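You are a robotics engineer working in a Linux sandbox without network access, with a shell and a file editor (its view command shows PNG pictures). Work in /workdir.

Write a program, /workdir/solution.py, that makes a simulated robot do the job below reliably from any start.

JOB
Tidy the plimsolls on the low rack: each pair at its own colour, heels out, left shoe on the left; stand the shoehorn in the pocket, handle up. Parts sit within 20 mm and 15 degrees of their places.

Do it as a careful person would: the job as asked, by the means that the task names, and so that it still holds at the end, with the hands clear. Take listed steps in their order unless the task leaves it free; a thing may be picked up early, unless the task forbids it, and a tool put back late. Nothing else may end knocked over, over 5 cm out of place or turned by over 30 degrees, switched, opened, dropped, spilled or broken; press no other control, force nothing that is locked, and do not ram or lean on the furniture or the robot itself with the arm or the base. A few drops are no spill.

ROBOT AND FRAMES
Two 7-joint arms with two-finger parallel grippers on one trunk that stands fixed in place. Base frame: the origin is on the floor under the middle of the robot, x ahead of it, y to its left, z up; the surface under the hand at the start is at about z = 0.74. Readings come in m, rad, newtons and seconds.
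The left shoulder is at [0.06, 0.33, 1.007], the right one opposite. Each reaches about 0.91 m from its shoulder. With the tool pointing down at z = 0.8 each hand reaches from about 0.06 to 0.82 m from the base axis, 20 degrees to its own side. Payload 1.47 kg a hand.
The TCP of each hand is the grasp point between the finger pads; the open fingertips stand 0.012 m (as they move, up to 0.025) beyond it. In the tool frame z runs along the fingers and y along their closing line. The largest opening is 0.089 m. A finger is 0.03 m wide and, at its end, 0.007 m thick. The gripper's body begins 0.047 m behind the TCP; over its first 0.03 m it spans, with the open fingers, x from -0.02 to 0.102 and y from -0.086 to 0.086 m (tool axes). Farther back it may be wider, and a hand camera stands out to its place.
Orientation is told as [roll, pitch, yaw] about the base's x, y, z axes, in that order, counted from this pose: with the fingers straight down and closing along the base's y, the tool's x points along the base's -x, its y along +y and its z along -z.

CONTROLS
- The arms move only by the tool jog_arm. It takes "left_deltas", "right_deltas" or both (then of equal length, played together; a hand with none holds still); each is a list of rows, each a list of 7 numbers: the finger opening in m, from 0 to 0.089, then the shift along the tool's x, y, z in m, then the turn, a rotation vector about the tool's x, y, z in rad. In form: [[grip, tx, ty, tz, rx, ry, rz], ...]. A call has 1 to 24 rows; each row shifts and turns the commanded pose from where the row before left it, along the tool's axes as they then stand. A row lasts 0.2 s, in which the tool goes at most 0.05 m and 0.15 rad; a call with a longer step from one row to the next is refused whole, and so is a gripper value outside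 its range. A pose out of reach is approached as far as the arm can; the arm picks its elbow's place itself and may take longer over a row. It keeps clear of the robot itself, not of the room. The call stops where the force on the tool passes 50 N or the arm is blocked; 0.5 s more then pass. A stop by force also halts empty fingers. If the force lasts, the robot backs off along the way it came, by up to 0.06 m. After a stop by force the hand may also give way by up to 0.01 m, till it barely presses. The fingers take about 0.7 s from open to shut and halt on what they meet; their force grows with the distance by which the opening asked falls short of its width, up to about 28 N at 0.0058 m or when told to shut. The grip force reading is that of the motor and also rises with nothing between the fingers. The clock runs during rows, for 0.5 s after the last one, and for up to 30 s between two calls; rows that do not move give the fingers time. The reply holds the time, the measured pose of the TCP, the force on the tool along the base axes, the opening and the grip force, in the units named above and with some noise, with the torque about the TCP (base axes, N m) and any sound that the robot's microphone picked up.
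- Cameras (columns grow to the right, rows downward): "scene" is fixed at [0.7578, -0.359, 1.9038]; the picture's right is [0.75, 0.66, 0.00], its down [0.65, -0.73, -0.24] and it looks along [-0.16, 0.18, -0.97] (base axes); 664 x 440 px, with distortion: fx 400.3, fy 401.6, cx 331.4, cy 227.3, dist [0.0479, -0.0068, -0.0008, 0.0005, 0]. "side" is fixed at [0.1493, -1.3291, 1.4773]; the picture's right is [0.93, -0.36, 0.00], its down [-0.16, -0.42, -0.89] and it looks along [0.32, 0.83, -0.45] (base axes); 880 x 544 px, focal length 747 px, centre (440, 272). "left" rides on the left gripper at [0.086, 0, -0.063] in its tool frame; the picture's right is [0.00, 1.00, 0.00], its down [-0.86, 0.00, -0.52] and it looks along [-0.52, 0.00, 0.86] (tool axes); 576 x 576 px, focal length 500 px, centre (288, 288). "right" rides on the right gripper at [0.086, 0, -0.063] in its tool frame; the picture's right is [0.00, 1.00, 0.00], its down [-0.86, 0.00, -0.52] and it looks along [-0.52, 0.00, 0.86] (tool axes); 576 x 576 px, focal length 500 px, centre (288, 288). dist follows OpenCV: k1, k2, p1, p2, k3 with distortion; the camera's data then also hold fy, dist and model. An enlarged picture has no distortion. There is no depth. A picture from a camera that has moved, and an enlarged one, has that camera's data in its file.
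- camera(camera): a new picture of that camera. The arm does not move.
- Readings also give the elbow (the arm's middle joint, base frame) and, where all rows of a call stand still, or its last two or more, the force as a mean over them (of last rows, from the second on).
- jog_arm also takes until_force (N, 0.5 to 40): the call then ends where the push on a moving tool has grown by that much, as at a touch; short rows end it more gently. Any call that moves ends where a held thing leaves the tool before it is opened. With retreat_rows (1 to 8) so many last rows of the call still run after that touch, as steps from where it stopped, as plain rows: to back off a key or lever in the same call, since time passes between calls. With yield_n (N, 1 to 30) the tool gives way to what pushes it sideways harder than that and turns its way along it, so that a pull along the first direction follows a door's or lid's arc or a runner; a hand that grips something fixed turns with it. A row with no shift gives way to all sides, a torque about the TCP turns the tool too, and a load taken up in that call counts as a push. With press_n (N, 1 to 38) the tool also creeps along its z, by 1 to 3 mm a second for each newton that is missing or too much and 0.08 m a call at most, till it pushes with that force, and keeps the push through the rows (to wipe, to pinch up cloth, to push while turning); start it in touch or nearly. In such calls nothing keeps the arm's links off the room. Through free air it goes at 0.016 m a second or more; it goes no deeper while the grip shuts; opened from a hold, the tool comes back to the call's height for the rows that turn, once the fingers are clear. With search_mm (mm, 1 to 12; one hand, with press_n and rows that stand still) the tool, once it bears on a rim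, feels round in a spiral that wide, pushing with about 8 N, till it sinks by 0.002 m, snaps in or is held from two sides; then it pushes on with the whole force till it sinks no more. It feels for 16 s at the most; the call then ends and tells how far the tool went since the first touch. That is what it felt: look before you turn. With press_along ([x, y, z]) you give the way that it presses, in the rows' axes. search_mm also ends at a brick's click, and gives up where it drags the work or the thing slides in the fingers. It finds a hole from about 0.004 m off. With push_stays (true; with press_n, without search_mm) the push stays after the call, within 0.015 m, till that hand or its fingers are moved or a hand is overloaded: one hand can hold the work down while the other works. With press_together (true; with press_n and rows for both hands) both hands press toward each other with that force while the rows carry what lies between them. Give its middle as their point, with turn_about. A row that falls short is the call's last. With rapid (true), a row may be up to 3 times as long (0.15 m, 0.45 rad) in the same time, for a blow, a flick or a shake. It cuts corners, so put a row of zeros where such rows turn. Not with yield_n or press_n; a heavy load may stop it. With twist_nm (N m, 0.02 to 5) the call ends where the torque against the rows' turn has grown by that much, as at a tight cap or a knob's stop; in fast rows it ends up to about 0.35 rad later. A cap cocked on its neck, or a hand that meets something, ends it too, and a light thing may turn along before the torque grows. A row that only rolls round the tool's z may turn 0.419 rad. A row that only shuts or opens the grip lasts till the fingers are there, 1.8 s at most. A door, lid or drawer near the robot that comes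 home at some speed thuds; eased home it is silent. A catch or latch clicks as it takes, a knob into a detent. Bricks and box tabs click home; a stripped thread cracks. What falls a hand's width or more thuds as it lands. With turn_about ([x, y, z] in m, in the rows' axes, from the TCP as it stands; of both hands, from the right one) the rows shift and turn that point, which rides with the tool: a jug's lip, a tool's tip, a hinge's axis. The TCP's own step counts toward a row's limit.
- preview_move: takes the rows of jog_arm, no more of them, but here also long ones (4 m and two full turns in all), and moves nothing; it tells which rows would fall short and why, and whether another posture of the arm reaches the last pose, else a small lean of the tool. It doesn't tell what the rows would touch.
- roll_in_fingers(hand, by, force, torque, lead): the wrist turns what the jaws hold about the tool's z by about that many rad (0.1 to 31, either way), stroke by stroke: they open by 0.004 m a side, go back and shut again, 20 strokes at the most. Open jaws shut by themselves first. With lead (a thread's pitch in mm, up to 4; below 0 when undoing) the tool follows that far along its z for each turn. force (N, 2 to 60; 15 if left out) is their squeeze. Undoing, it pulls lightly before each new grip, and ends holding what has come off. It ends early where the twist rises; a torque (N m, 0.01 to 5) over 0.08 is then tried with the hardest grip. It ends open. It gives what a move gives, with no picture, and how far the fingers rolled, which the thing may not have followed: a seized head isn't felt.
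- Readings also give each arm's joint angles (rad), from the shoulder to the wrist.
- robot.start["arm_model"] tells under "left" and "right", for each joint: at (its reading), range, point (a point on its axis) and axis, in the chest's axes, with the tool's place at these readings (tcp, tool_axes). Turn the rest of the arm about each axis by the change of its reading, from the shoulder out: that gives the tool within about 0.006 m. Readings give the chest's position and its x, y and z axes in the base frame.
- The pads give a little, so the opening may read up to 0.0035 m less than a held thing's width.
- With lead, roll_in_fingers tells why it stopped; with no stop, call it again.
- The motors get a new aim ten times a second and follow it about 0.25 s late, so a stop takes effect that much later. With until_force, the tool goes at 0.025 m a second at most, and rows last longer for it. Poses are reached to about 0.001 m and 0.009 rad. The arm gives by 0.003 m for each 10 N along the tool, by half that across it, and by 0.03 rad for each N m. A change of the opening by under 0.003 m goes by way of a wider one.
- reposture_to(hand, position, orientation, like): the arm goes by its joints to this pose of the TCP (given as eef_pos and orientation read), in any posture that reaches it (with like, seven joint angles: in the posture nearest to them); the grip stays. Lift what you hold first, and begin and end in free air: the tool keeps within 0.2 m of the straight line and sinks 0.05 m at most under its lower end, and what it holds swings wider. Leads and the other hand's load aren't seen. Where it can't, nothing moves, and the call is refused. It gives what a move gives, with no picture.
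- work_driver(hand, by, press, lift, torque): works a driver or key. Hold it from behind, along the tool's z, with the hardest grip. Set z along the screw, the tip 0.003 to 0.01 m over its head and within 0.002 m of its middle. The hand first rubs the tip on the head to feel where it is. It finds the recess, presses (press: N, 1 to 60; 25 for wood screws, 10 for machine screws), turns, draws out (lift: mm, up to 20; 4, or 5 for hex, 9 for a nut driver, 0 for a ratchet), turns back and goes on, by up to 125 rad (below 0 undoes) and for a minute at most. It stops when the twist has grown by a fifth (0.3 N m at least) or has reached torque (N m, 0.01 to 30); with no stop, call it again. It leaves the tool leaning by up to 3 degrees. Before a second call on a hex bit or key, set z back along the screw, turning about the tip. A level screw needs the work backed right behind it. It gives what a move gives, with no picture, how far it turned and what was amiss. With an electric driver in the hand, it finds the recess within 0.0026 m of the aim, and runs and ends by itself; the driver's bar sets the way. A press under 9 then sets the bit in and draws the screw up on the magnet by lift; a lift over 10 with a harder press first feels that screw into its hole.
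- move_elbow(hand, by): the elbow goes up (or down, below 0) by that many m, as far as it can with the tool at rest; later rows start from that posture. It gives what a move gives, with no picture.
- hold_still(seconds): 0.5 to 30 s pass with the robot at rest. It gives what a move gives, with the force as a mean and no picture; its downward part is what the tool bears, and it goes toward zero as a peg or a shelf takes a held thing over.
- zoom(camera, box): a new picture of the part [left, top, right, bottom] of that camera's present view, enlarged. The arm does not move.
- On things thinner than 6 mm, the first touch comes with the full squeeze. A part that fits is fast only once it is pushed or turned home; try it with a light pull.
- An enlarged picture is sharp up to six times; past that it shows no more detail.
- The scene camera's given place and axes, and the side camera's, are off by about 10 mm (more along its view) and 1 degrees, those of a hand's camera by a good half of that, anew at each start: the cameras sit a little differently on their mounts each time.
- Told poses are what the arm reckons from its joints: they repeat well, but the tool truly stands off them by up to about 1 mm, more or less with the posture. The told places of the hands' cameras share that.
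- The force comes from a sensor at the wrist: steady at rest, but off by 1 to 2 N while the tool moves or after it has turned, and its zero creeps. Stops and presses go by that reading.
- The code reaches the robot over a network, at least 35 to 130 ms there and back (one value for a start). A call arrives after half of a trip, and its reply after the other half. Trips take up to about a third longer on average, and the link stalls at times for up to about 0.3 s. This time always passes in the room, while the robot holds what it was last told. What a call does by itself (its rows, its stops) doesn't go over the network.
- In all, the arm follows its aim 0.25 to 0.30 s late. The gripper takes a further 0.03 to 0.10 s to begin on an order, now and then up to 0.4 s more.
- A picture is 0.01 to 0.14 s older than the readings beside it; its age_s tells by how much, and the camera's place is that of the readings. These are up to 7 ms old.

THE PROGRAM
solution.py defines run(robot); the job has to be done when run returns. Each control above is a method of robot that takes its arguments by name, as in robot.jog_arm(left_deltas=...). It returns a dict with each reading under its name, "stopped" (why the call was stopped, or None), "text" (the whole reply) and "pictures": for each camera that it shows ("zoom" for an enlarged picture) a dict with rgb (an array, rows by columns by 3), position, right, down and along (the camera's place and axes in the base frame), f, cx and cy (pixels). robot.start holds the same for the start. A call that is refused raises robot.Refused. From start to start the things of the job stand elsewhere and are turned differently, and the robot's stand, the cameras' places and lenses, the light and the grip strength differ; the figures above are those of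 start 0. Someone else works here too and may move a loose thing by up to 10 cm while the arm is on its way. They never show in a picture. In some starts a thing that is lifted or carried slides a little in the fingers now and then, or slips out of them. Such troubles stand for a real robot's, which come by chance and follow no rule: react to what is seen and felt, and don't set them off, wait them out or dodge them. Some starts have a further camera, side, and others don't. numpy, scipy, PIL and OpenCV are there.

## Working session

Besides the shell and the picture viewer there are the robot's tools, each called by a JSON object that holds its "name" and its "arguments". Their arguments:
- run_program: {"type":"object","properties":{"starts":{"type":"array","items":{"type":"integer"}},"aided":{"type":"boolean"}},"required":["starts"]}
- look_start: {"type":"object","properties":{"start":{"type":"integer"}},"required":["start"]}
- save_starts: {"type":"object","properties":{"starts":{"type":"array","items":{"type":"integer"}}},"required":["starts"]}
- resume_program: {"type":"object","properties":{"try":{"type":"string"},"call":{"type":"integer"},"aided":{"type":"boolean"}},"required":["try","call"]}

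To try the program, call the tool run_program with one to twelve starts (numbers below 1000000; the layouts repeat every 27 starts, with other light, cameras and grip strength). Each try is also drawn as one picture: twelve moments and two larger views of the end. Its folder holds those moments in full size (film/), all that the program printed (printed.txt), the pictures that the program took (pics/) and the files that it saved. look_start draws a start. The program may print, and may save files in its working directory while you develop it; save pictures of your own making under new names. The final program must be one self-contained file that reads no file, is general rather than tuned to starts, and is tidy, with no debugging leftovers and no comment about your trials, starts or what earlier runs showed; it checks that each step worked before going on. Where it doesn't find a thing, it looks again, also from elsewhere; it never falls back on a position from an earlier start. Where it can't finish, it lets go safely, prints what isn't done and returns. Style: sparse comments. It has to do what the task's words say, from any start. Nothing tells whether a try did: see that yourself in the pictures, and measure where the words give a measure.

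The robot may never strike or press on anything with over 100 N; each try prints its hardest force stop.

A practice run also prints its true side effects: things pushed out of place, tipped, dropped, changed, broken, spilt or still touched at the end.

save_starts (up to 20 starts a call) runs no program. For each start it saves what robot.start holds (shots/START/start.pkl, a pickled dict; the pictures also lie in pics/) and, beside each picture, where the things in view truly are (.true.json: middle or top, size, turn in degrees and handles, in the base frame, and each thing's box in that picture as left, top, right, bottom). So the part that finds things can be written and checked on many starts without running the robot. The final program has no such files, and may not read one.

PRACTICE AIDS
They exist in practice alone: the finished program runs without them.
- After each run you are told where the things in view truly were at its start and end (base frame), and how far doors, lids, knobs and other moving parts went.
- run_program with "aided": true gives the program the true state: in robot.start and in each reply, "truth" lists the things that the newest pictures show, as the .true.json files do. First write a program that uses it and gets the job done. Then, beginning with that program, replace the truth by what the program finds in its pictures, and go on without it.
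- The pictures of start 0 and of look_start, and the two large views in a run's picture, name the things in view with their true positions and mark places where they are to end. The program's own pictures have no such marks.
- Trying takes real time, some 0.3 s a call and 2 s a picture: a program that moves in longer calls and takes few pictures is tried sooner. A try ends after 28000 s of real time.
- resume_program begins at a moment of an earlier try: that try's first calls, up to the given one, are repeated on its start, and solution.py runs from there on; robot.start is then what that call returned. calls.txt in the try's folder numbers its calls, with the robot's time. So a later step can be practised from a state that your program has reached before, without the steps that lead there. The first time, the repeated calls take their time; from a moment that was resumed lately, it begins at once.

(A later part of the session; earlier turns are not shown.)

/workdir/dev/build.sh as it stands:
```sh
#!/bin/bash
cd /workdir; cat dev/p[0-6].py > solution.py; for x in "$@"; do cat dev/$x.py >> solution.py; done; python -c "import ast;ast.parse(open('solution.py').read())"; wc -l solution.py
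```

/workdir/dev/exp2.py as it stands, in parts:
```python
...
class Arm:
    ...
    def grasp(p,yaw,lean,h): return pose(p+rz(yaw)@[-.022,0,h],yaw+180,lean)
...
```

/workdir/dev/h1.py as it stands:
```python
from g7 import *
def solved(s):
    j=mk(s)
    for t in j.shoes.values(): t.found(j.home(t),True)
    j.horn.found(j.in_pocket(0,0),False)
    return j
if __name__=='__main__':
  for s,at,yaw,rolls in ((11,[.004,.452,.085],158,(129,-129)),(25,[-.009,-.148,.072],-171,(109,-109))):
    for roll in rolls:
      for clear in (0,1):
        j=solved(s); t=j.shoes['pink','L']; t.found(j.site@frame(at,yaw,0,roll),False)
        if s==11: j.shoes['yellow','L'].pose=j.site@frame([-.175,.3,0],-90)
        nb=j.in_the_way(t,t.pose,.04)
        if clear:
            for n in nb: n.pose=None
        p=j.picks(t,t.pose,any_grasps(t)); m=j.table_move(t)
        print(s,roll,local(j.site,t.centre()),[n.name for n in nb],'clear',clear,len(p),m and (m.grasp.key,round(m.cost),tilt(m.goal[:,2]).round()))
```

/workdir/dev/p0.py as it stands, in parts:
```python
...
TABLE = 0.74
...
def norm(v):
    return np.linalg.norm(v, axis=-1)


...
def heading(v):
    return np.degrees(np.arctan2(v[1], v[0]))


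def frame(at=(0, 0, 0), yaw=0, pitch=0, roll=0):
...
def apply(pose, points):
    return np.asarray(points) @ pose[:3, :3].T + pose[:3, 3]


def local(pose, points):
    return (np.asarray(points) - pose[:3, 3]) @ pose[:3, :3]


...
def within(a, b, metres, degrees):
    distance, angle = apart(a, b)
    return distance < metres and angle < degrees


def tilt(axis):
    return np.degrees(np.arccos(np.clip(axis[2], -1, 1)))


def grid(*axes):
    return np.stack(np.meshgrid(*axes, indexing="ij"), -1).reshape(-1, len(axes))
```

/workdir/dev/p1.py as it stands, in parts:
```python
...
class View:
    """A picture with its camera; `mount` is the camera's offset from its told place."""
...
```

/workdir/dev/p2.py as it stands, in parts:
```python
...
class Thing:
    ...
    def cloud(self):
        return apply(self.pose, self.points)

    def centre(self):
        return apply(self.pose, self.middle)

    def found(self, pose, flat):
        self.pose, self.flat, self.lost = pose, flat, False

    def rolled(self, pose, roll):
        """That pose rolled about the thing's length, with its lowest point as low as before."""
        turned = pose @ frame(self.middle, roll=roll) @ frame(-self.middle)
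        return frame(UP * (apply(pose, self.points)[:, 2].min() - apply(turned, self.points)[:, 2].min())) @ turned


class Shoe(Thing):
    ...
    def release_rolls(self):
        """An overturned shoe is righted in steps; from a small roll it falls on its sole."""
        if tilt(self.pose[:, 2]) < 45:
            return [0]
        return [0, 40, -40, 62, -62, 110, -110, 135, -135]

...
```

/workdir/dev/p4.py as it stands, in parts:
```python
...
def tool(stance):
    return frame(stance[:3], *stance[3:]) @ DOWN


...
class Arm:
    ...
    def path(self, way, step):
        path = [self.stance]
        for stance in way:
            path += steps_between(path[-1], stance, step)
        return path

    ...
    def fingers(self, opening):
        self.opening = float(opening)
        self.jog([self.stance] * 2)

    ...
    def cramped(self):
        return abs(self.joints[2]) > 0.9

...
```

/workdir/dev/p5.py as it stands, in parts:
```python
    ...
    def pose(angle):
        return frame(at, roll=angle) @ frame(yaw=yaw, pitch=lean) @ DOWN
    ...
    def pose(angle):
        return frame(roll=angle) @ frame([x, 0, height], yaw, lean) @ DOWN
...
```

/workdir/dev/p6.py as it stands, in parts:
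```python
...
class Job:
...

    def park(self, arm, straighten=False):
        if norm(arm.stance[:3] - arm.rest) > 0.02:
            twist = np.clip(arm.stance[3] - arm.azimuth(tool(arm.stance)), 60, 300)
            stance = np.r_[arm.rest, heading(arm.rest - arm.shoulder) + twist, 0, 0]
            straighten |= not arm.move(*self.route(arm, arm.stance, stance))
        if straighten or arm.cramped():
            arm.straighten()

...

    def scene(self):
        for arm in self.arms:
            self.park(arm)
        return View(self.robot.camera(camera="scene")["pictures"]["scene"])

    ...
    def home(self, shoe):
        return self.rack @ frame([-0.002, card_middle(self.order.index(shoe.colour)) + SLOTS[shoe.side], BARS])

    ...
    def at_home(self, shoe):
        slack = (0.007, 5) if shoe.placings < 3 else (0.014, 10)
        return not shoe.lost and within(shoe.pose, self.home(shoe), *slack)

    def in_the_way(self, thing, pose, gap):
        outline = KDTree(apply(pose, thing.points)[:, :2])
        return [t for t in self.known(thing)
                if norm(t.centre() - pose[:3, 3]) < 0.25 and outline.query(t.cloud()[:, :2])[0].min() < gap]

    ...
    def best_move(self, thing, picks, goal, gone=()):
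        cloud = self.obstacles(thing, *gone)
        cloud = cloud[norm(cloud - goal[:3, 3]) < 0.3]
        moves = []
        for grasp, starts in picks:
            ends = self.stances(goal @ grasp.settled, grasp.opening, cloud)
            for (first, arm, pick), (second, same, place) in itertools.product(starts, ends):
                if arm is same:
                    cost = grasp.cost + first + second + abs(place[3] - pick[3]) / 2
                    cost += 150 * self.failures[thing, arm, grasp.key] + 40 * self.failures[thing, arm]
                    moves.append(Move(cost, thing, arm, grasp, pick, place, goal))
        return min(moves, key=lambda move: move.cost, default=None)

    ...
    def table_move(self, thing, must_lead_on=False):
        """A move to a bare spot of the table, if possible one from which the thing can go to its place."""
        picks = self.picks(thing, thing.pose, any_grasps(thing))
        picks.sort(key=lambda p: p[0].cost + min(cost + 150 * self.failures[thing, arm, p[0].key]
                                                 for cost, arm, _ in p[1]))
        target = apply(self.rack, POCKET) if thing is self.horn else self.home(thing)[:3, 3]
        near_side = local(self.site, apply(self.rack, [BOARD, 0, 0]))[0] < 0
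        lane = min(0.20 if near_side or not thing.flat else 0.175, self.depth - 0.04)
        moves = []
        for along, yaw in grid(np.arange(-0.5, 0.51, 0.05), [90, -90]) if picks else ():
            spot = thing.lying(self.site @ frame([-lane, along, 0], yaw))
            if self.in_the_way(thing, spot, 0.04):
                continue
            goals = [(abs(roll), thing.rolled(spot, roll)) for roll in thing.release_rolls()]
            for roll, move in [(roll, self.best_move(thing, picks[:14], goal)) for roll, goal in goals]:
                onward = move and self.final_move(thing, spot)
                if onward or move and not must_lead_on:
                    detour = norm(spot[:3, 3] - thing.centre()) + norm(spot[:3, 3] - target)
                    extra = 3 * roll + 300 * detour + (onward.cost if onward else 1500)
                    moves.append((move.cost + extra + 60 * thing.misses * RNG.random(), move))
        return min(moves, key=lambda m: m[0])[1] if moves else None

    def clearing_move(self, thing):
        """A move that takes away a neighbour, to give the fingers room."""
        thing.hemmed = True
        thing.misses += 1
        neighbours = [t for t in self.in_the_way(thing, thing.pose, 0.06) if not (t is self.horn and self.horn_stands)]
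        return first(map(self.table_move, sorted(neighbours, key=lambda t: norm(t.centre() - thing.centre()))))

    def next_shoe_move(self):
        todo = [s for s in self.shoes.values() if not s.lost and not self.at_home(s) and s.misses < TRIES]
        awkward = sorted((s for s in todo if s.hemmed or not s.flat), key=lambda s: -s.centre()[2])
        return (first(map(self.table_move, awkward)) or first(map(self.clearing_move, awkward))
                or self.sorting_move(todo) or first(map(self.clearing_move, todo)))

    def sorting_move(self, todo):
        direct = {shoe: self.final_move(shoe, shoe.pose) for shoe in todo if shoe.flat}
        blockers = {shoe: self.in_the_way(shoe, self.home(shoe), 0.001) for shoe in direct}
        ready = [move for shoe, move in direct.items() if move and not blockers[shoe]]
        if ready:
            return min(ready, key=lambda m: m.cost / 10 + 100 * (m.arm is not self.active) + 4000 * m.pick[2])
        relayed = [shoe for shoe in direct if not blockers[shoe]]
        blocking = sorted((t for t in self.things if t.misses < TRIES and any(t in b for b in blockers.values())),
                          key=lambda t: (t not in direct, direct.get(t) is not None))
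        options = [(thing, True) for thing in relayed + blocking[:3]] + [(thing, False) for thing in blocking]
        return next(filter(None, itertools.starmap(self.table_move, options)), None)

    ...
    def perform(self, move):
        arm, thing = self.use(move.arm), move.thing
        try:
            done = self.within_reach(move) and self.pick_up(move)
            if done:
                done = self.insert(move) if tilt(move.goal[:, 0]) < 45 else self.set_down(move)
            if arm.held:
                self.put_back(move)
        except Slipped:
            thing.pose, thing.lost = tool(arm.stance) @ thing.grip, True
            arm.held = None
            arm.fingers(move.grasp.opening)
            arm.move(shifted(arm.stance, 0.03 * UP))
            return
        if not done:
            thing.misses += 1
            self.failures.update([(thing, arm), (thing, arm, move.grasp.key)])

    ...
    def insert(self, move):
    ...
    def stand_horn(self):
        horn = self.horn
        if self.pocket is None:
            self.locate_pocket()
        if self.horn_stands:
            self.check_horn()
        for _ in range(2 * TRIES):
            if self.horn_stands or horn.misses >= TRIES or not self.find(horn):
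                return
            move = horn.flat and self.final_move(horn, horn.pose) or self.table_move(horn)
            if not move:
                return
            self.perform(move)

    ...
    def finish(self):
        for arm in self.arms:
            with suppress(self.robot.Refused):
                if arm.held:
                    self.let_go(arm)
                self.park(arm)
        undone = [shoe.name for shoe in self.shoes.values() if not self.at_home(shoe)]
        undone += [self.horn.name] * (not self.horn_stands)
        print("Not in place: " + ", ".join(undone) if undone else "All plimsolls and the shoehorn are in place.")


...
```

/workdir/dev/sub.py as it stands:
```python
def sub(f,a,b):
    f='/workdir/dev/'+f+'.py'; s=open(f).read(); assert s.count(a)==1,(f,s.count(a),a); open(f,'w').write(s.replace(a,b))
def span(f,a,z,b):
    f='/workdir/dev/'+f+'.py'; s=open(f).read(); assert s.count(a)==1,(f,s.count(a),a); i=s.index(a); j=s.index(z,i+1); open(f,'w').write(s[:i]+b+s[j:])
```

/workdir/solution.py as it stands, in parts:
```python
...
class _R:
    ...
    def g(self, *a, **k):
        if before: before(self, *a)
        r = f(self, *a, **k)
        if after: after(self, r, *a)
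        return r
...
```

```bash
cd /workdir && python - <<'E'
import sys; sys.path.insert(0,'dev')
from sub import *
sub('p2','''        """An overturned shoe is righted in steps; from a small roll it falls on its sole."""
        if tilt(self.pose[:, 2]) < 45:
            return [0]
        return [0, 40, -40, 62, -62, 110, -110, 135, -135]''','''        """An overturned shoe is righted in steps; let go at under 70 degrees, it rolls onto its sole."""
        return [0] if self.flat else [0, 40, -40, 62, -62, 110, -110, 135, -135]''')
sub('p0','''def grid(*axes):''','''def first(options):
    return next(filter(None, options), None)


def grid(*axes):''')
sub('p6','''            for (first, arm, pick), (second, same, place) in itertools.product(starts, ends):
                if arm is same:
                    cost = grasp.cost + first + second +''','''            for (to_pick, arm, pick), (to_place, same, place) in itertools.product(starts, ends):
                if arm is same:
                    cost = grasp.cost + to_pick + to_place +''')
sub('p6','''next(filter(None, itertools.starmap(self.table_move, options)), None)''','''first(itertools.starmap(self.table_move, options))''')
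span('p6','''        thing.hemmed = True
''','''    def next_shoe_move''','''        neighbours = [t for t in self.in_the_way(thing, thing.pose, 0.06) if not (t is self.horn and self.horn_stands)]
        move = first(map(self.table_move, sorted(neighbours, key=lambda t: norm(t.centre() - thing.centre()))))
        if move:
            thing.hemmed = True
            thing.misses += 1
        return move

''')
sub('p6','''extra = 3 * roll + 300 * detour''','''extra = 3 * roll + 1000 * (roll > 70) + 300 * detour''')
sub('p6','''        return not shoe.lost and within(shoe.pose, self.home(shoe), *slack)''','''        return not shoe.lost and not shoe.fell and within(shoe.pose, self.home(shoe), *slack)''')
sub('p6','''            thing.pose, thing.lost = tool(arm.stance) @ thing.grip, True
            arm.held = None
            arm.fingers(move.grasp.opening)''','''            thing.pose, thing.lost, thing.fell = tool(arm.stance) @ thing.grip, True, True
            arm.held = None
            arm.fingers(move.grasp.opening)''')
sub('p6','''        thing.pose, thing.lost = tool(arm.stance) @ thing.grip, True
        arm.held = None
        arm.fingers(opening)''','''        thing.pose, thing.lost = tool(arm.stance) @ thing.grip, True
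        thing.fell, thing.hemmed = arm.stance[2] > stance[2] + 0.012, False
        arm.held = None
        arm.fingers(opening)''')
sub('p6','''or self.table_move(horn)
''','''or self.table_move(horn) or self.clearing_move(horn)
''')
sub('p6','''        undone = [shoe.name for shoe in self.shoes.values() if not self.at_home(shoe)]''',
'''        undone = [s.name for s in self.shoes.values() if s.lost or not within(s.pose, self.home(s), 0.017, 13)]''')
sub('p6','''    def park(self, arm, straighten=False):
''','''    def park(self, arm, straighten=False):
        straighten |= arm.cramped()
''')
E
cat > dev/h3.py <<'E'
from h1 import *
rg=np.random.default_rng(int(sys.argv[1]))
for it in range(int(sys.argv[2])):
    s=int(rg.integers(27)); j=solved(s); t=list(j.shoes.values())[rg.integers(12)]; o=list(j.shoes.values())[rg.integers(12)]
    h=j.home(o)
    if o is not t: o.pose=j.site@frame([-.2,rg.uniform(-.4,.4),0],90)
    roll=rg.choice([109,-109,109,-109,129,-129,180,55,-55,25,-25])
    for k in range(200):
        base=h@frame([rg.normal(0,.015),rg.normal(0,.01),0],rg.choice([0,180])+rg.normal(0,15)) if it%2 else j.site@frame([rg.uniform(-.25,-.13),rg.uniform(-.5,.5),0],rg.uniform(-180,180))
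        P=t.rolled(base,roll); t.found(P,False); c=local(j.rack,t.cloud())
        if it%2 and c[:,0].max()<.1 and abs(c[:,1]).max()<.52 or it%2==0 and abs(c[:,0]).min()>.108 and not j.in_the_way(t,P,.003): break
    d=np.linalg.inv(j.site)@P; out=[]; t0=time.time()
    for n in range(14):
        m=j.next_shoe_move()
        if not m: break
        r=tilt(m.goal[:,2]); g=m.goal; x=m.thing; x.hemmed=False
        if r>5:
            c=apply(g,x.middle); b=frame([c[0],c[1],TABLE],heading(g[:,0])); g=b if r<70 else x.rolled(b,109*np.sign(g[2,1]))
        x.found(g,r<70); j.active=m.arm; out.append(('T' if x is t else 'n')+('%d'%r if m.goal[2,3]<.76 or r>5 else 'h'))
    print(s,d[:2,3].round(2),round(heading(d[:,0])),roll,'OK ' if all(map(j.at_home,j.shoes.values())) else 'BAD',' '.join(out),round(time.time()-t0),flush=True)
E
export OMP_NUM_THREADS=1; (timeout 550 python dev/h3.py 1 30 > /tmp/a1.txt 2>&1 & timeout 550 python dev/h3.py 2 30 > /tmp/a2.txt 2>&1; wait); cat /tmp/a1.txt /tmp/a2.txt
```

```text
12 [-0.24  0.24] 14 -25 OK  T0 Th nh 14
22 [0.   0.02] -12 -55 OK  T40 Th nh 8
10 [-0.2   0.45] 166 109 OK  T40 nh Th 10
7 [ 0.01 -0.23] 32 -25 OK  T0 Th nh 13
11 [-0.18 -0.45] 51 -55 OK  T0 Th nh 15
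20 [-0.02  0.3 ] -179 180 OK  T135 T40 nh Th 14
13 [-0.25 -0.44] 128 109 OK  T40 nh Th 9
18 [-0.   -0.42] 4 -109 OK  T62 Th nh 8
6 [-0.24  0.13] 110 25 OK  T0 nh Th 14
26 [0.01 0.37] 4 -109 OK  T40 nh Th 6
15 [-0.16  0.16] -92 -25 OK  T0 Th nh 15
22 [ 0.01 -0.3 ] 170 25 OK  T0 Th nh 11
3 [-0.23 -0.07] -178 -109 OK  T40 nh Th 10
17 [-0.01 -0.02] 5 129 OK  n0 T62 Th nh nh 9
19 [-0.25  0.5 ] -92 -109 OK  T40 Th nh 9
17 [-0.    0.24] 1 25 OK  T0 Th nh 12
3 [-0.18 -0.4 ] -107 129 OK  T40 Th nh 12
11 [-0.01  0.33] -176 -109 OK  T40 Th nh 8
20 [-0.21 -0.27] -132 -109 OK  T40 Th nh 9
24 [-0.   -0.06] 4 -25 OK  T0 nh Th 12
2 [-0.17 -0.37] 84 129 OK  T135 T40 nh Th 9
18 [-0.02 -0.49] 180 129 OK  n0 T40 nh nh Th 9
26 [-0.22  0.45] -108 -129 OK  T135 T62 nh Th 8
8 [-0.  -0.5] 2 -55 OK  T0 nh Th 5
19 [-0.21 -0.31] 146 109 OK  T40 Th nh 8
10 [-0.01 -0.32] -12 -109 OK  n0 T40 nh Th nh 8
16 [-0.21 -0.37] -100 -25 OK  T0 Th nh 8
20 [-0.01 -0.05] -150 55 OK  T40 nh Th 6
2 [-0.21 -0.4 ] 167 -109 OK  T40 Th nh 8
9 [ 0.01 -0.03] 172 -55 OK  T40 Th 7
22 [-0.25 -0.45] -81 -109 OK  T40 nh Th 11
5 [-0.01  0.21] 179 180 OK  T135 T40 Th nh 15
11 [-0.19 -0.31] -55 25 OK  T0 Th 21
18 [ 0.01 -0.08] -168 55 OK  T0 Th 23
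6 [-0.19  0.36] 52 55 OK  T0 Th nh 15
12 [-0.01 -0.15] 27 -129 OK  T62 Th nh 7
24 [-0.21 -0.47] 73 -109 OK  T40 nh Th 9
18 [-0.02  0.08] -144 -109 OK  n0 T62 nh nh Th 9
2 [-0.2  -0.34] -115 129 OK  T62 Th 16
21 [-0.01  0.36] -37 -109 OK  T62 Th n0 nh 15
12 [-0.22  0.19] 20 180 OK  T135 T40 Th 27
13 [-0.01  0.48] -163 -129 OK  T62 Th nh 6
2 [-0.16 -0.51] -127 109 OK  T62 Th nh 9
8 [-0.02  0.27] 6 -55 OK  T0 nh Th 10
12 [-0.25 -0.03] 61 109 OK  T40 nh Th 11
26 [0.   0.49] -1 25 OK  T0 Th nh 10
13 [-0.24  0.36] 21 -55 OK  T0 Th nh 12
3 [-0.01 -0.13] -172 109 OK  T135 T40 Th nh 8
0 [-0.18  0.3 ] -138 129 OK  T62 nh Th 8
6 [-0.01 -0.46] -21 180 BAD n1 2
17 [-0.24 -0.36] -39 -129 OK  T40 Th nh 8
9 [-0.02  0.46] -13 -25 OK  T0 Th nh 6
13 [-0.17 -0.22] 77 109 OK  T62 nh Th 8
19 [0.01 0.29] -11 180 OK  T135 T40 Th 16
14 [-0.24 -0.05] -52 -129 OK  T40 nh Th 6
24 [0.01 0.31] -175 -129 OK  n0 T62 nh Th 9
16 [-0.21  0.12] -23 109 OK  T40 Th nh 9
18 [-0.02  0.34] -9 109 OK  T62 Th nh 6
14 [-0.17  0.43] -53 180 OK  T135 T40 Th nh 7
21 [-0.02  0.37] -178 109 OK  T62 nh Th 4
```

```bash
cd /workdir && dev/build.sh dbg && grep -n "^INJECT" solution.py && tail -2 runs/014_start11/calls.txt runs/014_start52/calls.txt 2>/dev/null || (tail -n2 runs/014_start11/calls.txt; tail -n2 runs/014_start52/calls.txt)
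```

```text
1527 solution.py
1458:INJECT = 0; _RN = np.random.default_rng()
590 1092.9 s camera
591 1097.0 s jog_arm
695 1245.7 s camera
696 1249.8 s jog_arm
```

{"name": "resume_program", "arguments": {"try": "014_start11", "call": 591, "aided": true}}

```text
start 11: the program ran to its end; ended at 1097 s after 0 calls; force stops 0; side effects: none; picture: runs/015_start11/film.png
truly, at the start (base frame, m): low plimsoll rack middle [0.624, 0.139, 0.806], turned -91.0 degrees; yellow plimsoll middle [0.621, 0.276, 0.819], turned 1.0 degrees; yellow plimsoll middle [0.612, -0.24, 0.819], turned 178.0 degrees; blue plimsoll middle [0.616, 0.37, 0.819], turned 179.0 degrees; blue plimsoll middle [0.619, 0.448, 0.819], turned 177.0 degrees; pink plimsoll middle [0.618, 0.622, 0.819], turned -178.0 degrees; pink plimsoll middle [0.616, 0.026, 0.819], turned -2.0 degrees; green plimsoll middle [0.611, -0.318, 0.819], turned -178.0 degrees; green plimsoll middle [0.624, 0.542, 0.819], turned 1.0 degrees; orange plimsoll middle [0.612, -0.146, 0.819], turned 179.0 degrees; orange plimsoll middle [0.615, -0.068, 0.819], turned 177.0 degrees; white plimsoll middle [0.617, 0.106, 0.818], turned 178.0 degrees; white plimsoll middle [0.62, 0.198, 0.819], turned -3.0 degrees; shoehorn middle [0.442, -0.243, 0.747], turned -119.0 degrees
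truly, at the end (base frame, m): low plimsoll rack middle [0.624, 0.139, 0.806], turned -91.0 degrees; yellow plimsoll middle [0.447, 0.403, 0.774], turned -89.0 degrees; yellow plimsoll middle [0.62, 0.542, 0.819], turned -1.0 degrees; blue plimsoll middle [0.62, 0.448, 0.819], turned 1.0 degrees; blue plimsoll middle [0.619, 0.369, 0.819], turned -2.0 degrees; pink plimsoll middle [0.639, 0.627, 0.804], turned 157.0 degrees; pink plimsoll middle [0.616, 0.197, 0.819], turned -2.0 degrees; green plimsoll middle [0.616, 0.106, 0.819], turned 1.0 degrees; green plimsoll middle [0.616, 0.026, 0.819], turned -2.0 degrees; orange plimsoll middle [0.615, -0.066, 0.819], turned 1.0 degrees; orange plimsoll middle [0.615, -0.152, 0.819], turned -1.0 degrees; white plimsoll middle [0.61, -0.241, 0.818], turned -1.0 degrees; white plimsoll middle [0.611, -0.322, 0.819], turned -1.0 degrees; shoehorn middle [0.622, -0.394, 0.838], turned -77.0 degrees
Traceback (most recent call last):
  File "solution.py", line 1525, in run
    try: _run(_R(robot))
         ~~~~^^^^^^^^^^^
  File "solution.py", line 1448, in run
    job.work()
    ~~~~~~~~^^
  File "solution.py", line 1417, in work
    self.survey()
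    ~~~~~~~~~~~^^
  File "solution.py", line 1495, in g
    r = f(self, *a, **k)
  File "solution.py", line 973, in survey
    scenes = [View(self.robot.start["pictures"]["scene"]), self.scene()]
                   ~~~~~~~~~~~~~~~~~~~~~~~~~~~~^^^^^^^^^
KeyError: 'scene'

{} real 1130 events 0
```

{"name": "resume_program", "arguments": {"try": "014_start52", "call": 696, "aided": true}}

```text
start 52: the program ran to its end; ended at 1240 s after 0 calls; force stops 0; side effects: none; picture: runs/016_start52/film.png
truly, at the start (base frame, m): low plimsoll rack middle [0.594, -0.126, 0.806], turned 90.0 degrees; yellow plimsoll middle [0.599, -0.263, 0.819], turned -179.0 degrees; yellow plimsoll middle [0.603, 0.253, 0.819], turned -1.0 degrees; blue plimsoll middle [0.605, -0.357, 0.819], turned -1.0 degrees; blue plimsoll middle [0.602, -0.435, 0.819], turned -2.0 degrees; pink plimsoll middle [0.604, -0.609, 0.819], turned 2.0 degrees; pink plimsoll middle [0.601, -0.013, 0.819], turned 178.0 degrees; green plimsoll middle [0.604, 0.331, 0.819], turned 2.0 degrees; green plimsoll middle [0.598, -0.529, 0.819], turned -178.0 degrees; orange plimsoll middle [0.604, 0.159, 0.819], turned 0.0 degrees; orange plimsoll middle [0.601, 0.081, 0.819], turned -2.0 degrees; white plimsoll middle [0.602, -0.093, 0.818], turned -1.0 degrees; white plimsoll middle [0.599, -0.185, 0.819], turned 178.0 degrees; shoehorn middle [0.397, -0.277, 0.747], turned -97.0 degrees
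truly, at the end (base frame, m): low plimsoll rack middle [0.594, -0.126, 0.806], turned 90.0 degrees; yellow plimsoll middle [0.604, -0.61, 0.819], turned -178.0 degrees; yellow plimsoll middle [0.605, -0.532, 0.819], turned 179.0 degrees; blue plimsoll middle [0.602, -0.435, 0.819], turned -179.0 degrees; blue plimsoll middle [0.605, -0.358, 0.819], turned 178.0 degrees; pink plimsoll middle [0.589, -0.246, 0.805], turned 176.0 degrees; pink plimsoll middle [0.601, -0.182, 0.819], turned 178.0 degrees; green plimsoll middle [0.604, -0.094, 0.819], turned -179.0 degrees; green plimsoll middle [0.603, -0.013, 0.819], turned 178.0 degrees; orange plimsoll middle [0.595, 0.08, 0.819], turned -177.0 degrees; orange plimsoll middle [0.602, 0.157, 0.819], turned 179.0 degrees; white plimsoll middle [0.602, 0.254, 0.818], turned -179.0 degrees; white plimsoll middle [0.602, 0.334, 0.819], turned 178.0 degrees; shoehorn middle [0.599, 0.409, 0.839], turned 101.0 degrees
Traceback (most recent call last):
  File "solution.py", line 1525, in run
    try: _run(_R(robot))
         ~~~~^^^^^^^^^^^
  File "solution.py", line 1448, in run
    job.work()
    ~~~~~~~~^^
  File "solution.py", line 1417, in work
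    self.survey()
    ~~~~~~~~~~~^^
  File "solution.py", line 1495, in g
    r = f(self, *a, **k)
  File "solution.py", line 973, in survey
    scenes = [View(self.robot.start["pictures"]["scene"]), self.scene()]
                   ~~~~~~~~~~~~~~~~~~~~~~~~~~~~^^^^^^^^^
KeyError: 'scene'

{} real 1199 events 0
```

```bash
cd /workdir && python - <<'E'
import sys; sys.path.insert(0,'dev')
from sub import *
sub('p6','''    def scene(self):
        for arm in self.arms:
            self.park(arm)
''','''    def scene(self, parked=True):
        for arm in self.arms if parked else ():
            self.park(arm)
''')
sub('p6','''[View(self.robot.start["pictures"]["scene"]), self.scene()]''','''[self.scene(parked=False), self.scene()]''')
E
dev/build.sh dbg
```

```text
1527 solution.py
```

{"name": "resume_program", "arguments": {"try": "014_start52", "call": 696, "aided": true}}

```text
start 52: the program ran to its end; ended at 1718 s after 255 calls; force stops 0; side effects: none; picture: runs/017_start52/film.png
truly, at the start (base frame, m): low plimsoll rack middle [0.594, -0.126, 0.806], turned 90.0 degrees; yellow plimsoll middle [0.599, -0.263, 0.819], turned -179.0 degrees; yellow plimsoll middle [0.603, 0.253, 0.819], turned -1.0 degrees; blue plimsoll middle [0.605, -0.357, 0.819], turned -1.0 degrees; blue plimsoll middle [0.602, -0.435, 0.819], turned -2.0 degrees; pink plimsoll middle [0.604, -0.609, 0.819], turned 2.0 degrees; pink plimsoll middle [0.601, -0.013, 0.819], turned 178.0 degrees; green plimsoll middle [0.604, 0.331, 0.819], turned 2.0 degrees; green plimsoll middle [0.598, -0.529, 0.819], turned -178.0 degrees; orange plimsoll middle [0.604, 0.159, 0.819], turned 0.0 degrees; orange plimsoll middle [0.601, 0.081, 0.819], turned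 -2.0 degrees; white plimsoll middle [0.602, -0.093, 0.818], turned -1.0 degrees; white plimsoll middle [0.599, -0.185, 0.819], turned 178.0 degrees; shoehorn middle [0.397, -0.277, 0.747], turned -97.0 degrees
truly, at the end (base frame, m): low plimsoll rack middle [0.594, -0.126, 0.806], turned 90.0 degrees; yellow plimsoll middle [0.604, -0.61, 0.819], turned -178.0 degrees; yellow plimsoll middle [0.605, -0.532, 0.819], turned 179.0 degrees; blue plimsoll middle [0.602, -0.435, 0.819], turned -179.0 degrees; blue plimsoll middle [0.605, -0.358, 0.819], turned 178.0 degrees; pink plimsoll middle [0.602, -0.264, 0.819], turned -179.0 degrees; pink plimsoll middle [0.603, -0.186, 0.819], turned 179.0 degrees; green plimsoll middle [0.604, -0.094, 0.819], turned -179.0 degrees; green plimsoll middle [0.603, -0.013, 0.819], turned 178.0 degrees; orange plimsoll middle [0.595, 0.08, 0.819], turned -177.0 degrees; orange plimsoll middle [0.602, 0.157, 0.819], turned 179.0 degrees; white plimsoll middle [0.602, 0.254, 0.818], turned -179.0 degrees; white plimsoll middle [0.602, 0.334, 0.819], turned 178.0 degrees; shoehorn middle [0.602, 0.419, 0.838], turned -90.0 degrees
All plimsolls and the shoehorn are in place.
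{'straighten': 9, 'moves': 8} real 596 events 13
```

{"name": "resume_program", "arguments": {"try": "014_start11", "call": 591, "aided": true}}

```text
start 11: the program ran to its end; ended at 1847 s after 429 calls; force stops 0; side effects: none; picture: runs/018_start11/film.png
truly, at the start (base frame, m): low plimsoll rack middle [0.624, 0.139, 0.806], turned -91.0 degrees; yellow plimsoll middle [0.621, 0.276, 0.819], turned 1.0 degrees; yellow plimsoll middle [0.612, -0.24, 0.819], turned 178.0 degrees; blue plimsoll middle [0.616, 0.37, 0.819], turned 179.0 degrees; blue plimsoll middle [0.619, 0.448, 0.819], turned 177.0 degrees; pink plimsoll middle [0.618, 0.622, 0.819], turned -178.0 degrees; pink plimsoll middle [0.616, 0.026, 0.819], turned -2.0 degrees; green plimsoll middle [0.611, -0.318, 0.819], turned -178.0 degrees; green plimsoll middle [0.624, 0.542, 0.819], turned 1.0 degrees; orange plimsoll middle [0.612, -0.146, 0.819], turned 179.0 degrees; orange plimsoll middle [0.615, -0.068, 0.819], turned 177.0 degrees; white plimsoll middle [0.617, 0.106, 0.818], turned 178.0 degrees; white plimsoll middle [0.62, 0.198, 0.819], turned -3.0 degrees; shoehorn middle [0.442, -0.243, 0.747], turned -119.0 degrees
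truly, at the end (base frame, m): low plimsoll rack middle [0.624, 0.139, 0.806], turned -91.0 degrees; yellow plimsoll middle [0.623, 0.622, 0.819], turned 1.0 degrees; yellow plimsoll middle [0.621, 0.543, 0.819], turned -1.0 degrees; blue plimsoll middle [0.62, 0.448, 0.819], turned 1.0 degrees; blue plimsoll middle [0.619, 0.369, 0.819], turned -2.0 degrees; pink plimsoll middle [0.618, 0.277, 0.819], turned 1.0 degrees; pink plimsoll middle [0.616, 0.197, 0.819], turned -2.0 degrees; green plimsoll middle [0.616, 0.106, 0.819], turned 1.0 degrees; green plimsoll middle [0.616, 0.026, 0.819], turned -2.0 degrees; orange plimsoll middle [0.615, -0.066, 0.819], turned 1.0 degrees; orange plimsoll middle [0.615, -0.152, 0.819], turned -1.0 degrees; white plimsoll middle [0.61, -0.241, 0.818], turned -1.0 degrees; white plimsoll middle [0.611, -0.322, 0.819], turned -1.0 degrees; shoehorn middle [0.397, -0.3, 0.747], turned -10.0 degrees
Not in place: shoehorn
{'straighten': 14, 'moves': 15} real 939 events 28
```

```bash
cd /workdir && grep -h '!!\|MOVE' runs/018_start11/trace.txt | cut -c1-200; echo; grep -h '!!\|MOVE' runs/017_start52/trace.txt | cut -c1-200
```

```text
 1170 #43 !! find shoehorn True askew [ 0.008 -0.545  0.099] y13 t78 7.0 t11 d[-1. -0.  1.]
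 1242 #82 !! find pink L plimsoll True askew [0.004 0.452 0.085] y159 t130 .0 t127 d[-1. -4.  1.]
 1242 #82 MOVE yellow R plimsoll left [ -0.014  -0.003   0.042 180.      8.      0.   ] cost 147 [-0.003  0.388  0.045] y1 t0 -> [-0.175  0.5    0.   ] y90 t0 real 187
 1274 #98 MOVE pink L plimsoll left [  -0.045    0.004    0.029  180.       5.    -150.   ] cost 597 [0.004 0.452 0.085] y159 t130 -> [-0.22  -0.     0.049] y90 t135 real 235
 1286 #105 !!   confirm pink L plimsoll False true [0.636, 0.629, 0.806] y165.0 t110 d[ 2. -6. -1.] mid 0.33 max 0.42@149
 1288 #106 !! pick failed pink L plimsoll
 1299 #112 !! find pink L plimsoll True askew [0.003 0.447 0.076] y166 t110 .0 t110 d[-2. -4. -2.]
 1299 #112 MOVE pink L plimsoll left [  -0.045    0.007    0.029  180.       5.    -120.   ] cost 679 [0.003 0.447 0.076] y166 t110 -> [-0.226 -0.05   0.028] y90 t62 real 273
 1330 #124 !!   slide pink L plimsoll 0 01] y94.0 t49 d[-6. -1. -4.]
 1340 #128 !!   set pink L plimsoll True lost [-0.001 -0.004 -0.004] y0 t0 0 d[-199.  -95.  -43.]
 1352 #134 !! find pink L plimsoll True flat [-0.234 -0.052  0.   ] y93 t0 93.0 t0 d[-0. -1. -4.]
 1352 #134 MOVE yellow R plimsoll left [ -0.014  -0.003   0.042 180.      8.      0.   ] cost 147 [-0.178  0.499  0.   ] y88 t0 -> [-0.002  0.39   0.045] y0 t0 real 336
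 1378 #150 MOVE pink L plimsoll left [ -0.014   0.003   0.042 180.      8.      0.   ] cost 182 [-0.234 -0.052  0.   ] y93 t0 -> [-0.002  0.126  0.045] y0 t0 real 370
 1406 #166 MOVE yellow L plimsoll left [ -0.012   0.001   0.045 180.      8.      8.   ] cost 209 [-0.175  0.249  0.   ] y-89 t0 -> [-0.002  0.47   0.045] y0 t0 real 403
 1459 #199 !! find shoehorn True askew [ 0.007 -0.544  0.098] y9 t77 7.0 t11 d[-2.  1.  0.]
 1459 #199 MOVE shoehorn right [  0.055 180.    -25.      0.   ] cost 266 [ 0.007 -0.544  0.098] y9 t77 -> [-0.2   -0.5    0.007] y-90 t2 real 470
 1465 #202 !!   confirm shoehorn False true [0.622, -0.394, 0.838] y-77.0 t11 d[-2.  1.  0.] mid 0.37 max 0.40@70
 1465 #202 !! pick failed shoehorn
 1479 #210 !! find shoehorn True askew [ 0.008 -0.545  0.098] y12 t77 7.0 t11 d[-1.  0.  0.]
 1479 #210 MOVE shoehorn right [ 0.055  0.    25.     0.   ] cost 257 [ 0.008 -0.545  0.098] y12 t77 -> [-0.2   -0.45   0.007] y90 t2 real 496
 1499 #219 !!   confirm shoehorn False true [0.622, -0.394, 0.838] y-77.0 t11 d[-1.  0.  0.] mid 0.41 max 0.52@150
 1501 #220 !! pick failed shoehorn
 1511 #226 !! find shoehorn True askew [ 0.007 -0.545  0.098] y11 t76 7.0 t11 d[-2.  0.  0.]
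 1511 #226 MOVE shoehorn right [  0.055 180.    -25.    -12.   ] cost 385 [ 0.007 -0.545  0.098] y11 t76 -> [-0.2   -0.4    0.007] y-90 t2 real 536
 1528 #234 !!   confirm shoehorn False true [0.622, -0.394, 0.838] y-77.0 t11 d[-2.  0.  0.] mid 0.32 max 0.39@161
 1530 #235 !! pick failed shoehorn
 1540 #241 !! find shoehorn True askew [ 0.007 -0.544  0.098] y11 t76 7.0 t11 d[-2.  1. -0.]
 1540 #241 MOVE shoehorn right [  0.055 180.    -25.     12.   ] cost 432 [ 0.007 -0.544  0.098] y11 t76 -> [-0.2   -0.45   0.007] y-90 t2 real 573
 1578 #260 MOVE shoehorn right [ 0.058  0.    48.     0.   ] cost 252 [-0.2   -0.449  0.007] y-90 t2 -> [-0.    -0.548  0.103] y-90 t90 real 622
 1581 #263 !!   confirm shoehorn False true [0.413, -0.298, 0.756] y180.0 t93 d[ 1.  2. -9.] mid 0.31 max 0.31@85
 1581 #263 !! pick failed shoehorn
 1594 #271 !! find shoehorn True askew [-0.2   -0.453  0.028] y-90 t16 0.0 t93 d[ 1. -2. 12.]
 1594 #271 MOVE shoehorn right [0.032 0.    0.    0.   ] cost 237 [-0.2   -0.453  0.028] y-90 t16 -> [-0.2   -0.5    0.007] y-90 t2 real 640
 1607 #277 !!   confirm shoehorn False true [0.413, -0.298, 0.756] y180.0 t93 d[ 1. -2. 12.] mid 0.30 max 0.32@83
 1607 #277 !! pick failed shoehorn
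 1616 #283 MOVE shoehorn right [ 0.058  0.    42.     0.   ] cost 356 [-0.2   -0.449  0.007] y-89 t2 -> [-0.    -0.548  0.103] y-90 t90 real 658
 1623 #286 !!   confirm shoehorn False true [0.413, -0.298, 0.756] y180.0 t93 d[ 1.  2. -9.] mid 0.31 max 0.31@85
 1623 #286 !! pick failed shoehorn
 1636 #294 MOVE shoehorn right [ 0.058  0.    54.     0.   ] cost 396 [-0.2   -0.45   0.007] y-90 t2 -> [-0.    -0.548  0.103] y-90 t90 real 679
 1664 #309 !!   regauge True [-0.001  0.    -0.002] y0 t3 true [0.612, -0.387, 0.977] y179.0 t5 d[  0. -11.  -2.]
 1712 #341 MOVE shoehorn right [ 0.058  0.    48.     0.   ] cost 562 [-0.199 -0.447  0.007] y-90 t2 -> [-0.    -0.548  0.103] y-90 t90 real 777
 1741 #356 !!   regauge True [-0.002  0.    -0.005] y-0 t6 true [0.612, -0.386, 0.98] y179.0 t5 d[  0. -13.  -4.]
 1745 #360 !!   regauge True [0.003 0.    0.002] y-0 t2 true [0.612, -0.382, 0.985] y175.0 t10 d[  0. -13.  -4.]

 1277 #20 !! short ['row 7 (row 7: joint 1, 7 at its end (1 is at the shoulder); short by 0.018 m and 0.0 rad)']
 1342 #55 !! find shoehorn True askew [-0.004  0.549  0.102] y-78 t89 01.0 t1 d[-1.  2.  3.]
 1391 #82 !! find pink L plimsoll True askew [-0.012 -0.139  0.078] y176 t112 .0 t112 d[ 2. -3.  1.]
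 1391 #82 MOVE pink R plimsoll right [ -0.014  -0.003   0.042 180.      8.      0.   ] cost 195 [ 0.002 -0.043  0.045] y179 t0 -> [-0.2  -0.05  0.  ] y90 t0 real 183
 1428 #99 MOVE pink L plimsoll right [ -0.014   0.008   0.029 180.      5.    -90.   ] cost 426 [-0.012 -0.139  0.078] y176 t112 -> [-0.219 -0.3    0.019] y90 t40 real 229
 1451 #109 !!   slide pink L plimsoll 0 95] y89.0 t44 d[-6. -3.  7.]
 1460 #113 !!   set pink L plimsoll True lost [-0.002  0.001  0.001] y0 t0 4 d[  41.   -5. -211.]
 1474 #119 !! find pink L plimsoll True flat [-0.229 -0.297  0.   ] y87 t0 88.0 t1 d[ 2.  0. -4.]
 1474 #119 MOVE pink L plimsoll right [ -0.014   0.003   0.042 180.      8.      0.   ] cost 143 [-0.229 -0.297  0.   ] y87 t0 -> [ 0.002 -0.126  0.045] y-180 t0 real 288
 1501 #135 MOVE pink R plimsoll right [ -0.014  -0.003   0.042 180.      8.      0.   ] cost 144 [-0.2  -0.05  0.  ] y89 t0 -> [ 0.002 -0.047  0.045] y-180 t0 real 327
 1554 #168 !! find shoehorn True askew [-0.004  0.547  0.102] y-59 t89 01.0 t1 d[-1.  1.  3.]
 1554 #168 MOVE shoehorn left [ 0.055  0.    50.     0.   ] cost 213 [-0.004  0.547  0.102] y-59 t89 -> [-0.2    0.5    0.007] y-90 t2 real 403
 1564 #174 !!   confirm shoehorn False true [0.598, 0.408, 0.839] y101.0 t1 d[-1.  1.  3.] mid 0.61 max 0.69@107
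 1565 #175 !! pick failed shoehorn
 1575 #181 !! find shoehorn True askew [-0.003  0.547  0.103] y-107 t89  y101.0 t1 d[0. 1. 4.]
 1575 #181 MOVE shoehorn left [ 0.032  0.    50.     0.   ] cost 356 [-0.003  0.547  0.103] y-107 t89 -> [-0.2    0.5    0.007] y90 t2 real 429
 1588 #187 !!   confirm shoehorn False true [0.598, 0.408, 0.839] y101.0 t1 d[0. 1. 4.] mid 0.39 max 0.43@67
 1589 #188 !! pick failed shoehorn
 1598 #194 !! find shoehorn True askew [-0.004  0.549  0.102] y-64 t88 01.0 t1 d[-1.  3.  3.]
 1598 #194 MOVE shoehorn left [  0.032   0.     50.    -12.   ] cost 414 [-0.004  0.549  0.102] y-64 t88 -> [-0.2    0.45   0.007] y90 t2 real 456
 1646 #217 MOVE shoehorn left [ 0.058  0.    48.     0.   ] cost 212 [-0.198  0.447  0.007] y88 t2 -> [0.    0.548 0.103] y90 t90 real 513
```

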